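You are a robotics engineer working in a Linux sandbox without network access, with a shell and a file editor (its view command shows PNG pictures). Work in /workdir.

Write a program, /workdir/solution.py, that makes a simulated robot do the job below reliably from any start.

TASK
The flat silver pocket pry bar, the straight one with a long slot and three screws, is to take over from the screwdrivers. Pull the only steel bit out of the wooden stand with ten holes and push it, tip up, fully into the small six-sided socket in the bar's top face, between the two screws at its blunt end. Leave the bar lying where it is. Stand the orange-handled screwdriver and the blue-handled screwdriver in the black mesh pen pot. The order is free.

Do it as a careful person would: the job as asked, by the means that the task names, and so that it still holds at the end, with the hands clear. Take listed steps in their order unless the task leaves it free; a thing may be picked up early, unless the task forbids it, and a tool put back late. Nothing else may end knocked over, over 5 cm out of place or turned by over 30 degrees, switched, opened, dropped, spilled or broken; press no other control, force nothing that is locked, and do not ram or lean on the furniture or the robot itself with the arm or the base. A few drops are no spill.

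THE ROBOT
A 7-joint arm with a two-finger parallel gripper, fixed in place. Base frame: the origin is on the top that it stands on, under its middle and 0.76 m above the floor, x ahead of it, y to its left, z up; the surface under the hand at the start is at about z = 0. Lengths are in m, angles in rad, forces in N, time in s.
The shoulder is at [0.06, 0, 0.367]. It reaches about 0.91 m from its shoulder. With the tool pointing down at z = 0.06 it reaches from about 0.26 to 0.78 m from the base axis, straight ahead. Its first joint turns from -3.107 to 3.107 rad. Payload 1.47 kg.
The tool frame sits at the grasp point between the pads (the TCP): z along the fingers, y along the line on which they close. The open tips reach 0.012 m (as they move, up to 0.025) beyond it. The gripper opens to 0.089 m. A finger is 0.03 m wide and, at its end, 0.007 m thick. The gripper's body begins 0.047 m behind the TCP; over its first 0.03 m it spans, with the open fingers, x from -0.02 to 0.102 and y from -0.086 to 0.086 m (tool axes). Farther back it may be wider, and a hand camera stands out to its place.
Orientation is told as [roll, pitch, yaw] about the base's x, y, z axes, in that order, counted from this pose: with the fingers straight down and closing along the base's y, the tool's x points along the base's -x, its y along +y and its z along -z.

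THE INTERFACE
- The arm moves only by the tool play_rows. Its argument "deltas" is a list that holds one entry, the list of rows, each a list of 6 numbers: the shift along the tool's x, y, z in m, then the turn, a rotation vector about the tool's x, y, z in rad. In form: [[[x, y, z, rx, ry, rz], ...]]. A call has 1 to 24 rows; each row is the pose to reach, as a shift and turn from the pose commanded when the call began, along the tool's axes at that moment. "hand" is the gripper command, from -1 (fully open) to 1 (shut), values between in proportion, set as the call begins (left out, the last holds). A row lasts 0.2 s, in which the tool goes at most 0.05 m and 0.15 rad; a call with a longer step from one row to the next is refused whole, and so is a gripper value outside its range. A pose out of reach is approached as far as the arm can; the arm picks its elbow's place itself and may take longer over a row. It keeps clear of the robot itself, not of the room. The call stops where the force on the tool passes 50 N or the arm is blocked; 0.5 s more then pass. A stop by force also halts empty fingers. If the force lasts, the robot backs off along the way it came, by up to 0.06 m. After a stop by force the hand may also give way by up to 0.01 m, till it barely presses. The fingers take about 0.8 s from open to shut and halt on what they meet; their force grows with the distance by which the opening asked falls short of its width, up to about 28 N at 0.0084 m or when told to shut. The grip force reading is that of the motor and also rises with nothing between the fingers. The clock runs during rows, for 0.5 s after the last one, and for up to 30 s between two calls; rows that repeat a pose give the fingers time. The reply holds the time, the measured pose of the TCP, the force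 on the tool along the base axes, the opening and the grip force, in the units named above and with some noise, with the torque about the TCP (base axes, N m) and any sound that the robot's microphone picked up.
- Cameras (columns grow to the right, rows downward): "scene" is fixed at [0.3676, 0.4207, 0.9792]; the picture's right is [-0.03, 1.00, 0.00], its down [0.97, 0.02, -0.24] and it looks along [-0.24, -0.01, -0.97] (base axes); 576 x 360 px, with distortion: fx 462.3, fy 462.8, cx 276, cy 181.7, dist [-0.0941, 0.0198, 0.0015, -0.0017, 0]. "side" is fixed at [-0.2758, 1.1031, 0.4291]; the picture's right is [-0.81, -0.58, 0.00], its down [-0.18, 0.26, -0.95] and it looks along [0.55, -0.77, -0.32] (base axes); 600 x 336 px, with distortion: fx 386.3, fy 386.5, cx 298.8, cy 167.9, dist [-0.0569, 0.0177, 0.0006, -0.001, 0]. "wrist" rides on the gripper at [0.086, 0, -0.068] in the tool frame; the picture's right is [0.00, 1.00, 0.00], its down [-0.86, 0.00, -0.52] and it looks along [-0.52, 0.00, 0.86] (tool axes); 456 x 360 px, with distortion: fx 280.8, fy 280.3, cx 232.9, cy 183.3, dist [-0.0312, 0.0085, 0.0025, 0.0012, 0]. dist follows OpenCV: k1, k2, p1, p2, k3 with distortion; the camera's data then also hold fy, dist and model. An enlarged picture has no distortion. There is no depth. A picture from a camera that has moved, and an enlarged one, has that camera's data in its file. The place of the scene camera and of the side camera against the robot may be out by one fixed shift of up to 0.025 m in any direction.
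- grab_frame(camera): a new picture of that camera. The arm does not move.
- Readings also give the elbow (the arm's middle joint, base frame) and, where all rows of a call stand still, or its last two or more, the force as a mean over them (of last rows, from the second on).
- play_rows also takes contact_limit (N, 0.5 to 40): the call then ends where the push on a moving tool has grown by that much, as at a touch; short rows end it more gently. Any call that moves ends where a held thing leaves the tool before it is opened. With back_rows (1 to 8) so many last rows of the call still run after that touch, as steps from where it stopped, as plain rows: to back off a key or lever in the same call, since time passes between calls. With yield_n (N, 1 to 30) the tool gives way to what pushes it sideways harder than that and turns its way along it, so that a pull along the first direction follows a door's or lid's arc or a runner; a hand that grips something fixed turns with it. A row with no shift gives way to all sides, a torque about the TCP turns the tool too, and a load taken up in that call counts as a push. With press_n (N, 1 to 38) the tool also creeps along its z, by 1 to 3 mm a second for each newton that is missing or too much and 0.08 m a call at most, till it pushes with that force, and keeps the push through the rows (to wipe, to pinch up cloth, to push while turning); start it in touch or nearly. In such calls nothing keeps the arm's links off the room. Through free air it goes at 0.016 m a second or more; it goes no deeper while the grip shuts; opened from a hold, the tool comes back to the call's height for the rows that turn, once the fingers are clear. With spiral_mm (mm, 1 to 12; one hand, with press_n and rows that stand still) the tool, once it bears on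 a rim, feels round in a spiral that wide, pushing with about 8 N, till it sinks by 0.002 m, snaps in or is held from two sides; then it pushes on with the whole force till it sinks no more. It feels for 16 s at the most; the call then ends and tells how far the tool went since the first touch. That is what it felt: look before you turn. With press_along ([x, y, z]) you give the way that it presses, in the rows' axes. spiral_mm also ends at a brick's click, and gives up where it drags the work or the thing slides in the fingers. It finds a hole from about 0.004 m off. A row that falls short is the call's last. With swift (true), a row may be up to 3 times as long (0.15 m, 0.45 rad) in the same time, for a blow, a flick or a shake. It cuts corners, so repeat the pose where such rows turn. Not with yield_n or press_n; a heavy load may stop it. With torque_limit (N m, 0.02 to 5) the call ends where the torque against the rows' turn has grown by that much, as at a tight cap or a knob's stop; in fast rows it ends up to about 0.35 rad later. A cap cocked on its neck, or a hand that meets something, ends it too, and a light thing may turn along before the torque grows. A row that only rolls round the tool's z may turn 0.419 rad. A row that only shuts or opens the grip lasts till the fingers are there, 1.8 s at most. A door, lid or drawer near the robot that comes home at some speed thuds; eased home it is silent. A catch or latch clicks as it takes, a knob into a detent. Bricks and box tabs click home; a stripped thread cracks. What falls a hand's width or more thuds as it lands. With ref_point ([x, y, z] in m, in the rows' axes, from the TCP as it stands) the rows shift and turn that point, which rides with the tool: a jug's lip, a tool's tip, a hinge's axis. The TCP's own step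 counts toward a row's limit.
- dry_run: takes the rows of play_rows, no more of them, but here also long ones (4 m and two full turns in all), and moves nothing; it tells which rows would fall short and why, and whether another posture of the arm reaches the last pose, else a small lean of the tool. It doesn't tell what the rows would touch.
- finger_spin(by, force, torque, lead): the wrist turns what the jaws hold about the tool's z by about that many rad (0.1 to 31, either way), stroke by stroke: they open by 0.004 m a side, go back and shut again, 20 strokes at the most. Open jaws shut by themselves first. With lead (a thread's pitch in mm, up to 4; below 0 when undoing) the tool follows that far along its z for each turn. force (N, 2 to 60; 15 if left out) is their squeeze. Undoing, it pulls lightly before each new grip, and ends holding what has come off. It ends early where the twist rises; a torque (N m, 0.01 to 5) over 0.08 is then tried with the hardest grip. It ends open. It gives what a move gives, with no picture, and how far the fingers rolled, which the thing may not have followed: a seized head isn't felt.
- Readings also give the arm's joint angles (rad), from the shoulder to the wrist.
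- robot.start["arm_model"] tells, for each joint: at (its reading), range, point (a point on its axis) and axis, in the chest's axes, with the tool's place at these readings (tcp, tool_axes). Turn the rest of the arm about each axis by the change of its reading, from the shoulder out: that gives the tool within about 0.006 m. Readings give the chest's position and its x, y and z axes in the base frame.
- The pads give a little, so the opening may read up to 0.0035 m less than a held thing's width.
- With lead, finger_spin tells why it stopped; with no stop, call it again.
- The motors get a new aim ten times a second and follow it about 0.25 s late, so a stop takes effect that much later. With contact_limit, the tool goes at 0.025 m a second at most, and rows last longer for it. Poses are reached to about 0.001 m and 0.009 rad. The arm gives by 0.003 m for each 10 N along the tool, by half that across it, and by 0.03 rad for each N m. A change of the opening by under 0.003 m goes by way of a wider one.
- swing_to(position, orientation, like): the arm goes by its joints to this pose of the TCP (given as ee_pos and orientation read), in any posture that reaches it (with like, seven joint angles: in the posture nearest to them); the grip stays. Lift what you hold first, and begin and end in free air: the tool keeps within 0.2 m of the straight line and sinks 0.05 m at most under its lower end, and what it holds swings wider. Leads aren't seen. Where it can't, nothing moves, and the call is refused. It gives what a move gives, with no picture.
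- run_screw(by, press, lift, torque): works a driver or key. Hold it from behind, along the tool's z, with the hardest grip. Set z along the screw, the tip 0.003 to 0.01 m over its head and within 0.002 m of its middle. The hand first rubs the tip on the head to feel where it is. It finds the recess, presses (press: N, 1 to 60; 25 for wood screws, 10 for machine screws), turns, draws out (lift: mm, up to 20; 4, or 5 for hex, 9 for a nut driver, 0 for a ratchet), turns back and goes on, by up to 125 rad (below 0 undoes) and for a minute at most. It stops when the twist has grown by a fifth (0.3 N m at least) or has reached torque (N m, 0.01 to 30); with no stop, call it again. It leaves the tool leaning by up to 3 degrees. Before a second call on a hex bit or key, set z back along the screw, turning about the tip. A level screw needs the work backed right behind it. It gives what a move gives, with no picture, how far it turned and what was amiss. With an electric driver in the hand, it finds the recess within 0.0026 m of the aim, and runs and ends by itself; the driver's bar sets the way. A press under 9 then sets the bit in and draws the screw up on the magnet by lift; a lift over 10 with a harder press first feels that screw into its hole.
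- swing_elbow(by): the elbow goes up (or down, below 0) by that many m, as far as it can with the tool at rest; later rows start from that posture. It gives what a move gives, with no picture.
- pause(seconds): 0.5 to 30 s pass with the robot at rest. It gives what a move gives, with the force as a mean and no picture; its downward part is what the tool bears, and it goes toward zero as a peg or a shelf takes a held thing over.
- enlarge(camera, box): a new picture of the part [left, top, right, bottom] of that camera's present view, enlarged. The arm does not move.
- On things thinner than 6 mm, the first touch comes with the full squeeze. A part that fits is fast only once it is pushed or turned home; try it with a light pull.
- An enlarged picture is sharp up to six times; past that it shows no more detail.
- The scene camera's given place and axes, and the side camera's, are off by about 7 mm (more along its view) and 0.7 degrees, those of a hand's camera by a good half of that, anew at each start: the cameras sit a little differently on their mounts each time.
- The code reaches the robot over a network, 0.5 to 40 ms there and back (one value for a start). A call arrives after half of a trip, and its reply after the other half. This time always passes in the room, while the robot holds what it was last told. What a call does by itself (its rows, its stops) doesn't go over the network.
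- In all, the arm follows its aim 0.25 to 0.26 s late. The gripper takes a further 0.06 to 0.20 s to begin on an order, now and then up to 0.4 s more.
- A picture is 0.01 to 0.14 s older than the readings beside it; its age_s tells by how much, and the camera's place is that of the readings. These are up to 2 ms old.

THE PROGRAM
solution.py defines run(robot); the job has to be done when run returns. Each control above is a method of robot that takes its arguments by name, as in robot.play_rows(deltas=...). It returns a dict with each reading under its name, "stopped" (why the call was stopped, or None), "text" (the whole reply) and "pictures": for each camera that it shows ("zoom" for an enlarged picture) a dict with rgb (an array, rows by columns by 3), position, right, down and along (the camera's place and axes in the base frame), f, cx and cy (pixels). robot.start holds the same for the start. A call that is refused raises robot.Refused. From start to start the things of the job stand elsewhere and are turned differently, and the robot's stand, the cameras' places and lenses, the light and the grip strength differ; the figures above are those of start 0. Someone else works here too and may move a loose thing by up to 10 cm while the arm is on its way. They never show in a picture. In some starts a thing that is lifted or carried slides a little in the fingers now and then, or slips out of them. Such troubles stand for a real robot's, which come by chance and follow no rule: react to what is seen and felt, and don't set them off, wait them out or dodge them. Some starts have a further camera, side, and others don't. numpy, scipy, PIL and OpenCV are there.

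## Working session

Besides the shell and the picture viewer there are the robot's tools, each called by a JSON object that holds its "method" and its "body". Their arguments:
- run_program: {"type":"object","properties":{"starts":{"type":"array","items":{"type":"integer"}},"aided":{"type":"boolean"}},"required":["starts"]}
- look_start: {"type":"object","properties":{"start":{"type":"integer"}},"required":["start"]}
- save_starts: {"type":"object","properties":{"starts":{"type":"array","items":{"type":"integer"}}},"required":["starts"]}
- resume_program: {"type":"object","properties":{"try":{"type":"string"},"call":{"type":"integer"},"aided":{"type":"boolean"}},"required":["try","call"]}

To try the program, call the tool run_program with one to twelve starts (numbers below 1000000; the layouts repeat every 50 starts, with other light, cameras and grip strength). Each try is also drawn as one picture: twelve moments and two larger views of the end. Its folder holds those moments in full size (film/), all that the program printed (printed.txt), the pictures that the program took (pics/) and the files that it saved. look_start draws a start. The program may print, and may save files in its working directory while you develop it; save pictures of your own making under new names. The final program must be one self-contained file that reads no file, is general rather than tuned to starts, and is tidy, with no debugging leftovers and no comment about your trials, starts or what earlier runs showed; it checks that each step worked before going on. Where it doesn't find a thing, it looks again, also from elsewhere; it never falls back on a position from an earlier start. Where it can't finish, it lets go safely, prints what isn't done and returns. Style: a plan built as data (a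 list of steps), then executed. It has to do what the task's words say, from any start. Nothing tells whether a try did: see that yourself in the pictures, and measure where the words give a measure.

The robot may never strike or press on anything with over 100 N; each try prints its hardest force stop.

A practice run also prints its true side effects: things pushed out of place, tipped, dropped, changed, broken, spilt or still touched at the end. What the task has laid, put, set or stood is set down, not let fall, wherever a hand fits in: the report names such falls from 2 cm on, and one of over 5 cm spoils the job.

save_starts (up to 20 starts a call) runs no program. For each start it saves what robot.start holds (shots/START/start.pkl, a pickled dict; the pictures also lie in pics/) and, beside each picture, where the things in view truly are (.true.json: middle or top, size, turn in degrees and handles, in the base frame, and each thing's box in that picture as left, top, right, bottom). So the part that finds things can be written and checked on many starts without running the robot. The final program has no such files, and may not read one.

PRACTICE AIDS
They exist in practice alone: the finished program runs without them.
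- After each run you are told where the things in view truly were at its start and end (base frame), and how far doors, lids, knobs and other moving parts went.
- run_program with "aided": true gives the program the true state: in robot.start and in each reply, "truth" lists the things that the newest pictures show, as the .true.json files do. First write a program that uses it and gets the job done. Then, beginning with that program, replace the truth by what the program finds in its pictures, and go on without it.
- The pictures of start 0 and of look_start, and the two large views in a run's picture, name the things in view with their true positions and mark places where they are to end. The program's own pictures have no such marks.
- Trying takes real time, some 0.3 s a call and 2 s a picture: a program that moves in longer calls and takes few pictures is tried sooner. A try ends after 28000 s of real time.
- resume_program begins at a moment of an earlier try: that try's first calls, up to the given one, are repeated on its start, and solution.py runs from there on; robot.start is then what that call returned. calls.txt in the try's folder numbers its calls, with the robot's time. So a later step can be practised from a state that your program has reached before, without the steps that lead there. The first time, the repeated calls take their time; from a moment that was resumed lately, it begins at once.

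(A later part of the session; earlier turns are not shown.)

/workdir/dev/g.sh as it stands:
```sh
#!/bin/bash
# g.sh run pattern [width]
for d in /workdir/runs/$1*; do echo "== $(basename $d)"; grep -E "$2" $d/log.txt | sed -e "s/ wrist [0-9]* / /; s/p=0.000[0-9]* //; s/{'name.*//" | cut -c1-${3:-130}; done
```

```bash
cd /workdir; cat src/50_job.py
```

```text
class Job:
    """The actions and checks that the plan is made of."""

    def __init__(self, robot):
        self.arm, self.things = Arm(robot), {}
        self.planner = Planner(self.arm, self.things)
        self.eyes = Eyes(self.arm, self.planner)
        self.hand = Hand(self.arm, self.planner, self.eyes)
        self.found, self.calibrated = False, False
        self.placed = set()     # things that have been brought to their goals

    # ---- getting ready

    def find_things(self):
        try:
            self.eyes.survey([name for name in SHAPES if name not in self.things and name not in self.placed])
            self.found = True
        finally:
            self.mark_area()

    def mark_area(self):
        """The table between the things of the job is taken to be free of clutter."""
        if self.things and self.hand.left_at is None:
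            ends = np.vstack([SHAPES[name].extent(T, 0.015) for name, T in self.things.items() if name in SHAPES])
            self.planner.area = ConvexHull(ends[:, :2]).equations

    def things_found(self):
        return self.found

    def calibrate(self):
        self.eyes.calibrate()
        self.mark_area()
        self.calibrated = True

    def camera_calibrated(self):
        return self.calibrated

    # ---- the bit

    def find_bit(self):
        """The bit is where it was last seen, in the stand, or else somewhere near where it left the fingers."""
        self.arm.grip(UPRIGHT_BIT_GRIP.opening)
        self.eyes.inspect("bar", distance=0.25)
        near = self.eyes.middle() if self.hand.left_at is None else self.hand.left_at
        for name in {"lying bit", "upright bit"} & set(self.things):
            near = self.things[name][:3, 3]
            with suppress(Snag):
                return self.sight_bit(name)
        if not (self.find_bit_in_stand() or self.eyes.comb(near)):
            raise Snag("the bit is not to be seen")

    def sight_bit(self, name):
        if not self.eyes.sight_bit(name, self.things.pop(name)) or name not in self.things:
            raise Snag("the bit is not where it was")

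    def stand_bit_up(self):
        """If the bit lies, pick it up from above and turn the hand level to stand it on the stand's top."""
        if "lying bit" in self.things:
            self.hand.fetch("lying bit", self.sight_bit)
            stance = self.hand.set_down(*bit_stances(self.things["stand"]), margin=0.001, comfort=0.008)
            self.hand.release("upright bit", level(ends_of("lying bit", stance)[0], STAND_TOP, bearing(stance[:3, 1]) + np.pi / 2))
            self.arm.rise(0.06)
            self.sight_bit("upright bit")

    def find_bit_in_stand(self):
        self.eyes.inspect("stand", distance=0.19, slant=0.42)
        _, clear, holes = self.eyes.holes()
        for hole in holes[np.argsort(clear)[:2]]:
            score, star = self.eyes.star(hole + (BIT_LENGTH - BIT_SUNK) * UP, 0.0015)
            if score > 0.38:
                self.things["upright bit"] = shifted(star, -BIT_LENGTH * UP)
                return True
        return False

    def take_bit(self):
        """Grip the upright bit across its flats, and lift it."""
        for _ in range(3):
            bit = self.things.pop("upright bit")
            paths = [approach(bit @ level([0, 0], 0, k * np.pi / 3) @ UPRIGHT_BIT_GRIP.pose) for k in range(6)]
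            index = self.planner.go(paths, np.zeros(6), UPRIGHT_BIT_GRIP.opening, "the bit", without=("stand", "bar"))
            self.hand.descend(paths[index][1])
            score, star = self.eyes.star(carry(bit, BIT_LENGTH * UP))
            if score < 0.3:
                raise Snag("the bit is not where it was")
            yaw = bearing(-self.arm.pose[:3, 0])
            twist = wrap(bearing(star[:3, 0]) - yaw, np.pi / 3)
            self.things["upright bit"] = bit = level(star[:3, 3], bit[2, 3], yaw + twist)
            if abs(twist) < 0.15:
                break
            self.arm.rise(0.03)
        target = bit @ UPRIGHT_BIT_GRIP.pose
        self.hand.descend(shifted(target, 0.003 * UP))
        self.arm.aim(FINGER_REACH * UP, bit[:3, 3], 0.0005)
        if self.arm.touch(shifted(self.arm.pose, (target[2, 3] - 0.0005 - self.arm.pose[2, 3]) * UP)):
            self.arm.rise(0.0006)
        self.hand.hold("upright bit", UPRIGHT_BIT_GRIP)
        self.placed.discard("bit")
        self.arm.rest()
        tip, _ = self.held_bit(self.eyes.shoot(carry(self.arm.pose @ self.hand.held.pose, ring(0.015, BIT_LENGTH, 4))))
        if tip is not None:
            self.hand.note(self.hand.held._replace(pose=frame(tip[:3, 3] + BIT_LENGTH * UP, [-1, 0, 0], -UP)))
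        self.arm.rise(0.012, 0.003)
        self.arm.rise(0.045 - carry(self.arm.pose, self.hand.held.pose[:3, 3])[2], 0.008)
        self.hand.check()

    def held_bit(self, view):
        """The pose of the held bit's tip, if it is seen, and the place of its foot, in the tool frame."""
        tool = self.arm.pose
        score, tip = STAR.search(view, tool @ self.hand.held.pose @ level([0, 0], BIT_LENGTH), 0.0025, 0.0001)[0]
        below = tool @ pose(carry(np.linalg.inv(tool), tip[:3, 3]) + BIT_LENGTH * UP, np.diag([1.0, -1, -1]))
        clear, foot = FOOT.search(view, below, 0.0012, 0.0001)[0]
        tip, foot = np.linalg.inv(tool) @ tip, carry(np.linalg.inv(tool), (foot if clear > 0.3 else below)[:3, 3])
        log('held bit %.2f %.2f' % (score, clear), mm(tip[:3, 3]), mm(foot), 'phase %.1f' % np.degrees(wrap(bearing(tip[:3, 0]), np.pi / 3)))  # dev
        return tip if score > 0.25 else None, foot

    def go_to_socket(self):
        """Carry the bit over the socket; gives the way, in the bar's frame, in which it is to slide into it."""
        bar, foot = self.things["bar"], self.hand.held.pose[:3, 3]
        mouth, paths, costs, ways = carry(bar, SOCKET), [], [], []
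        for (way, cost), side in product(SLIDE_WAYS, (-1, 1)):
            ahead = bar[:3, :3] @ heading(way)
            yaw = bearing(ahead) + side * np.pi / 2
            paths.append([bit_pose(mouth + height * UP, foot, yaw, ahead, tilt)
                          for height, tilt in ((0.036, 0), (0.018, 0), (0.005, ENTRY_TILT), (SOCKET_FLOOR - BAR_TOP, 0))])
            costs.append(cost)
            ways.append(heading(way))
        return ways[self.planner.go(paths, costs, self.arm.opening, "the socket", without=("bar",))]

    def sight_socket(self, way):
        """Hold the bit just over the socket and look at both; gives the socket's pose, the bit's foot and the tool's yaw for it."""
        bar, inside = self.things["bar"], self.hand.held.pose
        yaw = bearing(-self.arm.pose[:3, 0])
        yaw += wrap(bearing(bar[:3, :3] @ way) + np.pi / 2 - yaw, np.pi)
        self.hand.descend(bit_pose(carry(bar, SOCKET) + 0.018 * UP, inside[:3, 3], yaw))
        self.arm.rest()
        self.hand.check()
        view = self.eyes.shoot(np.vstack([carry(bar, SOCKET + ring(0.02, 0, 8)), carry(self.arm.pose @ inside, ring(0.005, BIT_LENGTH, 4))]))
        tip, foot = self.held_bit(view)
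        if tip is None or np.linalg.norm((tip[:3, 3] - inside[:3, 3])[:2]) > 0.0012:
            raise Snag("the bit has shifted in the fingers")
        socket = self.eyes.socket(view)
        if socket is None:
            return None, foot, yaw
        twist = wrap(bearing((self.arm.pose @ tip)[:3, 0]) - bearing(-self.arm.pose[:3, 0]), np.pi / 3)
        yaw += wrap(bearing(socket[:3, :3] @ way) + np.pi / 2 - yaw, np.pi)
        return socket, foot, yaw - (twist if abs(twist) > 0.08 else 0)

    def insert_bit(self):
        way, home = self.go_to_socket(), None
        self.hand.check()
        self.placed.add("bit")
        for _ in range(5):
            self.hand.check()
            socket, foot, yaw = self.sight_socket(way)
            if socket is None:
                self.arm.rise(0.03)
                self.eyes.inspect("bar", distance=0.22)
                way, home = self.go_to_socket(), None
                continue
            home = socket[:3, 3] if home is None else home
            if self.slide_in(socket[:3, 3], socket[:3, :3] @ way, foot, yaw, home):
                return self.hand.release("bar", level(home, BAR_TOP, bearing(socket[:3, 0])) @ pose(-SOCKET, np.eye(3)))
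            self.arm.rise(0.008, 0.002)
        raise Snag("the bit did not go into the socket")

    def slide_in(self, mouth, ahead, foot, yaw, home):
        """Slide the tilted bit along the bar till its foot's edge drops into the socket, right it and push it home."""
        side, start = np.cross(UP, ahead), mouth - 0.0028 * ahead

        def depth():
            return mouth[2] - carry(self.arm.pose, foot)[2]

        def glide(shift, rotation, force, rows=12):
            R = self.arm.pose[:3, :3]
            self.arm.play([np.r_[shift @ R, rotation @ R] * (i + 1) / rows for i in range(rows)],
                          press_n=force, press_along=(-UP @ R).tolist(), ref_point=foot.tolist())
            log('RES glide', mm(np.array([ahead, side, UP]) @ (carry(self.arm.pose, foot) - mouth)), np.round(rotation, 2), force)  # dev
            self.hand.check()

        self.arm.reach(bit_pose(start + 0.008 * UP, foot, yaw, ahead, ENTRY_TILT), 0.005)
        self.arm.reach(bit_pose(start + 0.003 * UP, foot, yaw, ahead, ENTRY_TILT), 0.003)
        self.arm.aim(foot, start, 0.0005, 5)
        self.arm.touch(shifted(self.arm.pose, -0.004 * UP), 0.0005, 1.5)
        log('RES touch', mm(np.array([ahead, side, UP]) @ (carry(self.arm.pose, foot) - mouth)), 'cos %.1f' % (ahead @ self.things['bar'][:3, 0]))  # dev
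        glide(0.0045 * ahead, 0 * side, 1, 24)
        for _ in range(2):
            if depth() < 0.0005:
                glide(0.0015 * ahead, 0 * side, 1)
        for _ in range(3):
            glide((0.0006 if depth() < 0.002 else 0) * ahead, -ENTRY_TILT / 3 * side, 2)
        for twist in (0.06, -0.12, 0.06):
            if 0.0005 < depth() < 0.004:
                glide(0 * ahead, twist * UP, 4, 8)
        if depth() < 0.0015:
            return False
        for force in (12, 12, 16):
            glide(0 * ahead, 0 * side, force, 10)
            if depth() < 0.005:
                return False
            self.arm.play(np.zeros((4, 6)), press_n=1)
            glide((home - carry(self.arm.pose, foot)) * [1, 1, 0], 0 * side, 1)
            if self.bit_is_fast():
                break
        return True

    def bit_is_fast(self):
        """Grip the bit anew and pull lightly: if it is fast, the hand bears some of the bar's weight."""
        self.arm.grip(UPRIGHT_BIT_GRIP.opening)
        unloaded, seat = self.arm.rest(1.5), self.arm.pose
        self.arm.grip(0)
        self.arm.rise(0.003, 0.0005)
        pull = (unloaded - self.arm.rest(1.5))[2]
        log('RES pull %.2f' % pull, mm((self.arm.pose - seat)[:3, 3]))  # dev
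        self.arm.move(seat, 0.0005)
        return pull > 0.5

    def bit_offset(self):
        """How far the bit's tip is seen, at a slant, from where it is when the bit is fully in the socket."""
        self.arm.grip(0.03)
        bar = self.eyes.inspect("bar", distance=0.22)
        paths = [[upright(carry(bar, SOCKET) + 0.07 * UP, bearing(bar[:3, 0]) + side * np.pi / 2 + skew)]
                 for skew in (0, -0.6, 0.6) for side in (-1, 1)]
        self.planner.go(paths, [0, 0, 1, 1, 1, 1], self.arm.opening, "the socket")
        self.arm.rest()
        view = self.eyes.shoot(carry(bar, SOCKET + np.vstack([ring(0.022, 0, 8), ring(0.006, BIT_LENGTH, 4)])))
        socket = self.eyes.socket(view)
        if socket is None:
            return np.inf
        tip = level(socket[:3, 3], SOCKET_FLOOR + BIT_LENGTH)
        score, star = STAR.search(view, tip, 0.005, 0.00012)[0]
        log('RES seated %.2f' % score, mm((star - tip)[:3, 3] @ self.arm.pose[:3, :3]), _T.get('size fifteen star bit', {}).get('foot_top_z'))  # dev
        return np.linalg.norm((star - tip)[:3, 3]) if score > 0.35 else np.inf

    def press_bit(self):
        """Push on the bit's tip with a finger tip, from above the socket."""
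        finger, mouth = np.array([0, 0.004, FINGER_REACH]), carry(self.things["bar"], SOCKET)
        self.arm.grip(0)
        self.arm.aim(finger, mouth, 0.001)
        if self.arm.touch(shifted(self.arm.pose, (0.024 - carry(self.arm.pose, finger)[2]) * UP), 0.002):
            self.arm.play(np.zeros((8, 6)), press_n=12)
        self.arm.rise(0.04, 0.008)

    def bit_seated(self):
        """Whether the bit is fully in the socket; one that stands proud is first pushed home."""
        offset = self.bit_offset() if "bit" in self.placed else np.inf
        if SEATED < offset < 0.006:
            self.press_bit()
            offset = self.bit_offset()
        return offset <= SEATED

    # ---- the screwdrivers

    def sight_driver(self, name):
        self.eyes.inspect(name, distance=0.27)

    def take_driver(self, name):
        self.eyes.inspect("pot")
        self.sight_driver(name)
        self.placed.discard(name)
        self.things.pop(name + " in pot", None)
        self.hand.fetch(name, self.sight_driver)

    def stand_driver(self, name):
        """Lower the held screwdriver into the pot, tip first, till it stands on the floor."""
        for _ in range(3):
            pot = self.things["pot"]
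            paths, costs = pot_paths(pot, self.hand.held.pose)
            _, entry, _, end = paths[self.planner.go(paths, costs, self.hand.held.grip.opening, "the pot", margin=0.001, comfort=0.006)]
            self.hand.check()
            if self.eyes.shows(RIM, pot, 0.25):
                break
            moved = (self.eyes.inspect("pot", aside=0.35) - pot)[:3, 3]
            self.things.update({other: shifted(T, moved) for other, T in self.things.items() if other.endswith(" in pot")})
        else:
            raise Snag("the pot is not to be seen clearly")
        self.eyes.shows(HANDLES[name], self.arm.pose @ self.hand.held.pose, 0)  # dev
        self.arm.reach(entry, 0.015)
        self.hand.check()
        self.placed.add(name)
        self.arm.touch(shifted(end, 0.012 * UP), 0.005, 3.0)
        if self.arm.pose[2, 3] > end[2, 3] + 0.03:
            raise Snag("the %s screwdriver met something on its way into the pot" % name)
        self.arm.touch(shifted(self.arm.pose, (end[2, 3] - 0.012 - self.arm.pose[2, 3]) * UP), 0.001, 2.0)
        log('RES floor', mm(self.arm.pose[:3, 3] - end[:3, 3]), 'elev %.0f' % np.degrees(np.arcsin(-end[2, 2])))  # dev
        self.hand.check()
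        if self.arm.pose[2, 3] < end[2, 3] - POT_FLOOR / 2 and not self.eyes.shows(RIM, pot, 0.2, 0.015):
            raise Snag("the pot is not where it was")
        self.hand.release(name + " in pot", end @ self.hand.held.pose)

    def driver_stands(self, name):
        if name not in self.placed or not self.eyes.in_pot(name):
            return False
        self.things.pop(name, None)
        return True

    def withdraw(self):
        """Take the hand well clear of the work."""
        self.arm.rise(max(0.0, 0.26 - self.arm.pose[2, 3]))
```

```bash
cd /workdir; dev/g.sh 034 'SNAG|RES' 150
```

```text
== 034_start20
  75s #8 RES gauge 0.84 [0.0, 0.0, 4.0]
  99s #14 RES calibration [3.3, -5.4, 4.9, -0.4, 4.3, -5.4] 4 36 0.5
 137s #23 SNAG a swing was stopped: the held thing left the tool; the commanded pose is now the measured one
 173s #35 RES loose 0.71 lying bit [440.2, 423.7, 3.2] -77 true [0.44, 0.423, 0.003] -78.0 [0.0, 0.006]
 177s #36 RES loose 0.37 lying bit [517.8, 476.4, 3.2] 111 true [0.44, 0.423, 0.003] -78.0 [0.0, 0.006]
 181s #37 RES loose 0.31 lying bit [442.4, 502.2, 3.2] 125 true [0.44, 0.423, 0.003] -78.0 [0.0, 0.006]
 192s #38 RES loose 0.58 lying bit [436.7, 422.8, 3.2] -77 true [0.44, 0.423, 0.003] -78.0 [0.0, 0.006]
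 200s #39 RES loose 0.80 lying bit [440.0, 423.4, 3.2] -77 true [0.44, 0.423, 0.003] -78.0 [0.0, 0.006]
 224s #40 RES set down lying bit [0.1, 0.3, 0.1] [0.7, 0.0, 0.9] [-0.02, -0.01, -0.01]
 234s #41 RES loose 0.46 upright bit [296.8, 323.5, 31.5] -0 true [0.297, 0.322, 0.032] -119.0 [0.019, 0.044]
 241s #42 RES loose 0.44 upright bit [296.5, 322.8, 31.5] 55 true [0.297, 0.322, 0.032] -119.0 [0.019, 0.044]
 248s #43 RES loose 0.65 upright bit [297.1, 322.9, 31.5] -3 true [0.297, 0.322, 0.032] -119.0 [0.019, 0.044]
 262s #45 SNAG a swing was stopped: the held thing left the tool; the commanded pose is now the measured one
 291s #54 RES loose 0.31 lying bit [319.8, 493.6, 3.2] 49 true [0.312, 0.343, 0.032] -133.0 [0.019, 0.044]
 295s #55 RES loose 0.26 lying bit [288.7, 464.6, 3.2] 39 true [0.312, 0.343, 0.032] -133.0 [0.019, 0.044]
 299s #56 RES loose 0.28 lying bit [580.8, 393.7, 3.2] -170 true [0.312, 0.343, 0.032] -133.0 [0.019, 0.044]
 307s #58 RES loose 0.24 lying bit [302.9, 461.7, 3.2] -24 true [0.312, 0.343, 0.032] -133.0 [0.019, 0.044]
 311s #59 RES loose 0.26 lying bit [330.8, 478.9, 3.2] -148 true [0.312, 0.343, 0.032] -133.0 [0.019, 0.044]
 315s #60 RES loose 0.25 lying bit [340.4, 488.4, 3.2] -146 true [0.312, 0.343, 0.032] -133.0 [0.019, 0.044]
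 321s #61 RES loose 0.22 upright bit [466.1, 317.1, 22.0] 14 true [0.312, 0.343, 0.032] -133.0 [0.019, 0.044]
 326s #62 RES loose 0.35 lying bit [493.4, 340.4, 12.7] 35 true [0.312, 0.343, 0.032] -133.0 [0.019, 0.044]
 329s #63 RES loose 0.23 upright bit [508.5, 344.7, 22.0] 44 true [0.312, 0.343, 0.032] -133.0 [0.019, 0.044]
 335s #64 RES loose 0.39 lying bit [510.2, 355.5, 12.7] -132 true [0.312, 0.343, 0.032] -133.0 [0.019, 0.044]
 341s #65 RES loose 0.27 upright bit [556.6, 392.5, 22.0] 15 true [0.312, 0.343, 0.032] -133.0 [0.019, 0.044]
 349s #66 RES loose 0.35 lying bit [500.0, 365.0, 12.7] -143 true [0.312, 0.343, 0.032] -133.0 [0.019, 0.044]
 357s #67 RES loose 0.31 lying bit [492.4, 354.4, 12.7] -143 true [0.312, 0.343, 0.032] -133.0 [0.019, 0.044]
 364s #68 RES loose 0.38 lying bit [507.6, 352.6, 12.7] 37 true [0.312, 0.343, 0.032] -133.0 [0.019, 0.044]
 373s #69 RES loose 0.40 lying bit [475.3, 342.1, 12.7] 49 true [0.312, 0.343, 0.032] -133.0 [0.019, 0.044]
 379s #70 RES loose 0.28 upright bit [480.0, 324.0, 22.0] 50 true [0.312, 0.343, 0.032] -133.0 [0.019, 0.044]
 387s #71 RES loose 0.28 lying bit [482.3, 346.9, 12.7] 48 true [0.312, 0.343, 0.032] -133.0 [0.019, 0.044]
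 395s #73 RES loose 0.35 lying bit [146.8, 351.9, 3.2] -139 true [0.312, 0.343, 0.032] -133.0 [0.019, 0.044]
 400s #74 RES loose 0.36 lying bit [297.1, 501.7, 3.2] -141 true [0.312, 0.343, 0.032] -133.0 [0.019, 0.044]
 404s #75 RES loose 0.32 lying bit [309.7, 488.8, 3.2] -129 true [0.312, 0.343, 0.032] -133.0 [0.019, 0.044]
 410s #76 RES loose 0.26 lying bit [314.6, 498.6, 3.2] -129 true [0.312, 0.343, 0.032] -133.0 [0.019, 0.044]
 416s #77 RES loose 0.35 lying bit [290.3, 489.6, 3.2] -139 true [0.312, 0.343, 0.032] -133.0 [0.019, 0.044]
 423s #78 RES loose 0.40 lying bit [152.6, 354.4, 3.2] 40 true [0.312, 0.343, 0.032] -133.0 [0.019, 0.044]
 429s #79 RES loose 0.32 lying bit [158.4, 349.6, 3.2] 47 true [0.312, 0.343, 0.032] -133.0 [0.019, 0.044]
 435s #80 RES loose 0.26 lying bit [144.8, 337.6, 3.2] -147 true [0.312, 0.343, 0.032] -133.0 [0.019, 0.044]
 442s #81 RES loose 0.25 lying bit [130.4, 357.3, 3.2] 52 true [0.312, 0.343, 0.032] -133.0 [0.019, 0.044]
 450s #83 RES loose 0.28 upright bit [483.0, 379.1, 12.5] 46 true [0.312, 0.343, 0.032] -133.0 [0.019, 0.044]
 454s #84 RES loose 0.33 lying bit [471.6, 133.6, 3.2] -47 true [0.312, 0.343, 0.032] -133.0 [0.019, 0.044]
 460s #86 RES loose 0.36 lying bit [311.8, 510.6, 3.2] 53 true [0.312, 0.343, 0.032] -133.0 [0.019, 0.044]
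 465s #87 RES loose 0.30 lying bit [467.7, 607.8, 3.2] 72 true [0.312, 0.343, 0.032] -133.0 [0.019, 0.044]
 470s #88 RES loose 0.38 lying bit [318.7, 502.0, 3.2] -141 true [0.312, 0.343, 0.032] -133.0 [0.019, 0.044]
 477s #89 RES loose 0.28 lying bit [329.3, 512.8, 3.2] -132 true [0.312, 0.343, 0.032] -133.0 [0.019, 0.044]
 482s #90 RES loose 0.32 lying bit [311.3, 522.5, 3.2] 46 true [0.312, 0.343, 0.032] -133.0 [0.019, 0.044]
 487s #91 RES loose 0.28 lying bit [327.9, 501.3, 3.2] 43 true [0.312, 0.343, 0.032] -133.0 [0.019, 0.044]
 494s #93 RES loose 0.21 upright bit [549.7, 282.8, 12.5] 9 true [0.312, 0.343, 0.032] -133.0 [0.019, 0.044]
 498s #94 RES loose 0.30 lying bit [490.0, 318.0, 3.2] -131 true [0.312, 0.343, 0.032] -133.0 [0.019, 0.044]
 502s #95 RES loose 0.39 lying bit [503.1, 230.9, 3.2] -116 true [0.312, 0.343, 0.032] -133.0 [0.019, 0.044]
 508s #96 RES loose 0.28 lying bit [485.9, 225.7, 3.2] -150 true [0.312, 0.343, 0.032] -133.0 [0.019, 0.044]
 514s #97 RES loose 0.23 upright bit [495.1, 236.8, 12.5] 6 true [0.312, 0.343, 0.032] -133.0 [0.019, 0.044]
 521s #98 RES loose 0.35 lying bit [255.3, 313.9, 22.2] 52 true [0.312, 0.343, 0.032] -133.0 [0.019, 0.044]
 526s #99 RES loose 0.35 lying bit [287.8, 279.6, 22.2] -142 true [0.312, 0.343, 0.032] -133.0 [0.019, 0.044]
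 531s #100 RES loose 0.37 lying bit [267.4, 326.1, 22.2] -142 true [0.312, 0.343, 0.032] -133.0 [0.019, 0.044]
 536s #101 RES loose 0.26 lying bit [318.1, 306.4, 22.2] 44 true [0.312, 0.343, 0.032] -133.0 [0.019, 0.044]
 541s #102 RES loose 0.52 upright bit [311.8, 344.0, 31.5] 50 true [0.312, 0.343, 0.032] -133.0 [0.019, 0.044]
 546s #103 RES loose 0.29 lying bit [301.1, 332.9, 22.2] 34 true [0.312, 0.343, 0.032] -133.0 [0.019, 0.044]
 550s #104 RES loose 0.52 upright bit [311.7, 344.0, 31.5] 51 true [0.312, 0.343, 0.032] -133.0 [0.019, 0.044]
 555s #105 RES loose 0.26 lying bit [331.0, 330.0, 22.2] 34 true [0.312, 0.343, 0.032] -133.0 [0.019, 0.044]
 560s #106 RES loose 0.36 upright bit [332.8, 369.6, 31.5] 43 true [0.312, 0.343, 0.032] -133.0 [0.019, 0.044]
 565s #107 RES loose 0.34 lying bit [338.5, 369.9, 22.2] 42 true [0.312, 0.343, 0.032] -133.0 [0.019, 0.044]
 571s #108 RES loose 0.56 upright bit [311.6, 343.9, 31.5] 49 true [0.312, 0.343, 0.032] -133.0 [0.019, 0.044]
 578s #109 RES loose 0.71 upright bit [312.3, 343.6, 31.5] 50 true [0.312, 0.343, 0.032] -133.0 [0.019, 0.044]
 596s #112 RES touch [-1.9, 0.4, 0.4] cos 1.0
 600s #112 RES glide [2.2, 0.5, -1.2] [-0.  0.  0.] 1
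 602s #112 RES glide [3.2, 1.0, -2.1] [ 0.07 -0.07 -0.  ] 2
 604s #112 RES glide [3.5, 1.0, -3.5] [ 0.07 -0.07 -0.  ] 2
 607s #112 RES glide [3.9, 0.6, -6.3] [ 0.07 -0.07 -0.  ] 2
 608s #112 RES glide [4.8, 0.9, -6.4] [-0.  0.  0.] 12
 611s #112 RES glide [0.2, 0.4, -6.2] [-0.  0.  0.] 1
 617s #112 RES pull 1.72 [-0.1, -0.5, 2.6]
 629s #115 RES seated 0.82 [-0.2, 0.0, -0.0] [0.003, 0.028]
 646s #120 SNAG the fingers did not get the orange
 665s #125 SNAG the orange slipped out of the fingers
 696s #133 SNAG the orange slipped out of the fingers
 716s #138 SNAG the blue slipped out of the fingers
 735s #143 SNAG the blue slipped out of the fingers
 754s #148 SNAG the blue slipped out of the fingers
 766s #151 RES seated 0.76 [-0.2, 0.0, 0.0] [0.003, 0.028]
 798s #159 RES floor [0.8, 1.4, 1.0] elev 49
 840s #170 RES floor [1.3, 0.1, 2.1] elev 48
 862s #177 RES seated 0.78 [-0.2, 0.0, 0.0] [0.003, 0.028]
== 034_start25
  75s #8 RES gauge 0.89 [0.0, 0.0, 0.0]
  97s #14 RES calibration [0.6, -1.9, 0.3, 3.5, -5.5, -3.6] 4 36 0.5
 138s #24 RES touch [-2.9, -0.2, 0.7] cos 1.0
 142s #24 RES glide [0.8, -0.1, -1.1] [-0.  0.  0.] 1
 145s #24 RES glide [2.3, 0.0, -1.8] [ 0.1 -0.  -0. ] 2
 147s #24 RES glide [2.8, 0.4, -3.4] [ 0.1 -0.  -0. ] 2
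 150s #24 RES glide [3.2, 0.1, -6.6] [ 0.1 -0.  -0. ] 2
 152s #24 RES glide [4.3, 0.0, -6.8] [-0.  0.  0.] 12
 155s #24 RES glide [0.2, -0.1, -6.4] [-0.  0.  0.] 1
 161s #24 RES pull 1.31 [0.8, 0.3, 2.4]
 177s #27 RES seated 0.73 [-0.1, 0.0, 0.0] [0.003, 0.028]
 194s #31 SNAG the fingers did not get the orange
 223s #35 RES set down orange [0.1, 0.6, 0.2] [-0.4, -1.1, 0.9] [0.02, 0.01, -0.01]
 253s #40 RES floor [0.7, -0.4, -1.0] elev 49
 294s #48 RES set down blue [-0.9, 1.5, 0.1] [0.9, 1.0, 0.3] [-0.02, -0.01, -0.01]
 324s #53 RES floor [-1.1, 0.3, -0.4] elev 49
 355s #60 RES seated 0.80 [-0.1, 0.0, 0.0] [0.003, 0.028]
== 034_start26
  71s #8 RES gauge 0.78 [0.0, 0.0, 0.0]
  94s #14 RES calibration [-0.1, -1.7, -0.8, -2.4, -0.4, 1.4] 4 36 0.6
 143s #24 RES touch [-2.5, -0.2, 0.4] cos 1.0
 147s #24 RES glide [1.3, 0.2, -0.9] [-0.  0.  0.] 1
 150s #24 RES glide [2.3, -0.2, -2.2] [ 0.1 -0.  -0. ] 2
 152s #24 RES glide [2.9, 0.2, -3.8] [ 0.1 -0.  -0. ] 2
 155s #24 RES glide [3.1, 0.1, -6.5] [ 0.1 -0.  -0. ] 2
 157s #24 RES glide [4.2, -0.0, -6.5] [-0.  0.  0.] 12
 160s #24 RES glide [0.2, -0.5, -6.6] [-0.  0.  0.] 1
 167s #24 RES pull 2.46 [-0.2, -0.3, 2.6]
 184s #27 RES seated 0.82 [-0.1, 0.0, -0.0] [0.003, 0.028]
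 209s #31 RES set down orange [0.9, 0.5, -0.8] [0.7, 0.0, 0.4] [0.01, 0.0, 0.0]
 222s #34 SNAG the fingers did not get the orange
 259s #41 RES floor [0.7, -0.3, -0.1] elev 49
 311s #52 RES floor [-0.2, 0.2, 0.1] elev 41
 344s #59 RES seated 0.76 [-0.1, -0.0, -0.0] [0.003, 0.028]
== 034_start27
  75s #8 RES gauge 0.82 [0.0, 0.0, 0.0]
  99s #14 RES calibration [3.0, -3.9, -1.0, -10.3, -2.1, -3.8] 4 37 0.5
 149s #24 RES touch [-2.8, -0.4, 0.5] cos 1.0
 153s #24 RES glide [1.8, -0.6, -1.1] [-0.  0.  0.] 1
 156s #24 RES glide [2.7, -0.7, -1.8] [ 0.1 -0.  -0. ] 2
 159s #24 RES glide [3.4, -0.5, -3.4] [ 0.1 -0.  -0. ] 2
 161s #24 RES glide [4.0, -0.8, -6.4] [ 0.1 -0.  -0. ] 2
 163s #24 RES glide [4.9, -1.5, -6.3] [-0.  0.  0.] 12
 167s #24 RES glide [0.5, 0.1, -6.2] [-0.  0.  0.] 1
 174s #24 RES pull 1.30 [-0.7, 0.1, 2.0]
 189s #27 RES seated 0.76 [-0.1, 0.0, 0.0] [0.003, 0.028]
 216s #31 RES set down orange [0.0, 0.5, 1.3] [0.3, 0.2, 0.1] [-0.02, -0.04, 0.01]
 245s #36 RES floor [0.5, -0.4, 1.2] elev 49
 276s #44 SNAG the blue slipped out of the fingers
 299s #48 SNAG the blue slipped out of the fingers
 318s #52 SNAG the blue slipped out of the fingers
 334s #55 RES seated 0.76 [-0.1, 0.0, -0.0] [0.003, 0.028]
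 378s #63 RES set down blue [-0.8, -0.9, 0.7] [0.5, 0.6, 0.1] [-0.02, -0.02, -0.03]
 408s #68 RES floor [-0.1, 0.4, 0.1] elev 43
 434s #75 RES seated 0.77 [-0.1, 0.1, 0.0] [0.003, 0.028]
== 034_start28
  70s #8 RES gauge 0.87 [0.0, 0.0, 12.0]
  93s #14 RES calibration [7.3, -3.1, 12.5, -3.5, 4.2, -5.4] 4 37 0.7
 139s #24 RES touch [-3.4, 0.2, 0.9] cos 1.0
 142s #24 RES glide [1.3, -0.4, -0.5] [-0.  0.  0.] 1
 145s #24 RES glide [2.3, -0.1, -0.8] [-0.  0.  0.] 1
 147s #24 RES glide [2.8, 0.2, -1.7] [ 0.1 -0.  -0. ] 2
 150s #24 RES glide [4.6, -0.1, -3.1] [ 0.1 -0.  -0. ] 2
 152s #24 RES glide [4.8, -0.1, -6.3] [ 0.1 -0.  -0. ] 2
 154s #24 RES glide [6.2, -0.3, -6.2] [-0.  0.  0.] 12
 157s #24 RES glide [0.6, 0.0, -6.4] [-0.  0.  0.] 1
 164s #24 RES pull 1.37 [-0.1, -0.4, 2.5]
 181s #27 RES seated 0.75 [-0.1, 0.1, -0.0] [0.003, 0.028]
 206s #31 RES set down orange [0.6, 1.4, 0.0] [0.4, 0.0, -0.4] [0.02, -0.01, -0.03]
 247s #38 RES floor [0.4, 0.7, -0.7] elev 49
 296s #49 RES floor [0.2, 0.3, 1.0] elev 41
 327s #56 RES seated 0.78 [-0.1, 0.1, 0.0] [0.003, 0.028]
== 034_start29
  66s #8 RES gauge 0.86 [0.0, 0.0, 4.0]
  92s #14 RES calibration [-0.9, 0.0, 3.8, 1.1, -4.1, -5.6] 4 36 0.3
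 140s #24 RES touch [-2.5, 0.1, 0.7] cos 0.5
 144s #24 RES glide [1.5, 1.0, -0.9] [-0. -0.  0.] 1
 147s #24 RES glide [2.5, 0.9, -2.3] [ 0.05  0.08 -0.  ] 2
 150s #24 RES glide [2.4, 0.5, -3.5] [ 0.05  0.08 -0.  ] 2
 152s #24 RES glide [2.7, 0.2, -6.6] [ 0.05  0.08 -0.  ] 2
 154s #24 RES glide [3.7, -1.8, -6.7] [-0. -0.  0.] 12
 158s #24 RES glide [-0.4, 0.8, -6.7] [-0. -0.  0.] 1
 164s #24 RES pull 1.11 [-0.1, 0.0, 2.3]
 178s #27 RES seated 0.72 [-0.1, 0.0, -0.0] [0.003, 0.028]
 195s #32 SNAG the orange is not where it was
 231s #39 RES floor [2.1, -0.6, 1.2] elev 49
 278s #50 RES floor [-1.0, -0.1, -0.1] elev 49
 304s #57 RES seated 0.68 [-0.1, 0.1, -0.0] [0.003, 0.028]
== 034_start31
  78s #9 RES gauge 0.87 [0.0, 0.0, 0.0]
 102s #15 RES calibration [-0.1, 1.2, 1.1, -0.6, -3.1, -1.5] 4 36 0.5
 148s #25 RES touch [-3.0, -1.3, 1.2] cos 1.0
 152s #25 RES glide [1.4, -1.0, -0.5] [-0.  0.  0.] 1
 155s #25 RES glide [2.1, -0.3, -1.5] [ 0.1 -0.  -0. ] 2
 158s #25 RES glide [2.8, -0.8, -2.9] [ 0.1 -0.  -0. ] 2
 161s #25 RES glide [3.5, -0.5, -6.5] [ 0.1 -0.  -0. ] 2
 162s #25 RES glide [4.4, -1.0, -6.3] [-0.  0.  0.] 12
 166s #25 RES glide [1.0, -0.1, -6.4] [-0.  0.  0.] 1
 172s #25 RES pull 1.04 [-0.1, -0.6, 2.3]
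 187s #28 RES seated 0.69 [-0.2, 0.1, -0.0] [0.003, 0.028]
 207s #33 SNAG the orange slipped out of the fingers
 244s #40 RES floor [0.0, -0.0, -1.2] elev 49
 296s #51 RES floor [0.4, 1.1, -0.4] elev 41
 325s #58 RES seated 0.74 [-0.3, 0.1, 0.0] [0.003, 0.028]
== 034_start33
  69s #8 RES gauge 0.83 [-0.0, -0.0, -12.0]
  93s #14 RES calibration [0.3, -0.8, -13.1, 1.9, 3.3, -0.7] 4 37 0.4
 140s #24 RES touch [-3.5, 0.3, 0.3] cos 1.0
 143s #24 RES glide [0.9, 0.5, -1.1] [-0.  0.  0.] 1
 146s #24 RES glide [2.3, 0.4, -2.2] [ 0.1 -0.  -0. ] 2
 148s #24 RES glide [1.9, 1.0, -3.9] [ 0.1 -0.  -0. ] 2
 151s #24 RES glide [2.9, 0.7, -6.8] [ 0.1 -0.  -0. ] 2
 153s #24 RES glide [4.2, 0.3, -7.0] [-0.  0.  0.] 12
 156s #24 RES glide [-0.6, -0.3, -7.1] [-0.  0.  0.] 1
 162s #24 RES pull 1.21 [0.2, -0.2, 2.0]
 179s #27 RES seated 0.75 [-0.1, -0.0, 0.0] [0.003, 0.028]
 204s #31 RES set down orange [0.9, 0.4, -1.9] [0.6, -0.4, 0.9] [0.04, 0.0, -0.02]
 216s #34 SNAG the orange is not where it was
 245s #39 RES set down orange [0.3, 1.2, -0.2] [0.0, 0.6, 0.3] [-0.03, 0.0, -0.03]
 273s #44 RES floor [0.7, -1.2, -1.1] elev 49
 321s #55 RES floor [-1.7, 0.5, 0.5] elev 49
 352s #62 RES seated 0.78 [-0.1, 0.0, 0.0] [0.003, 0.028]
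```

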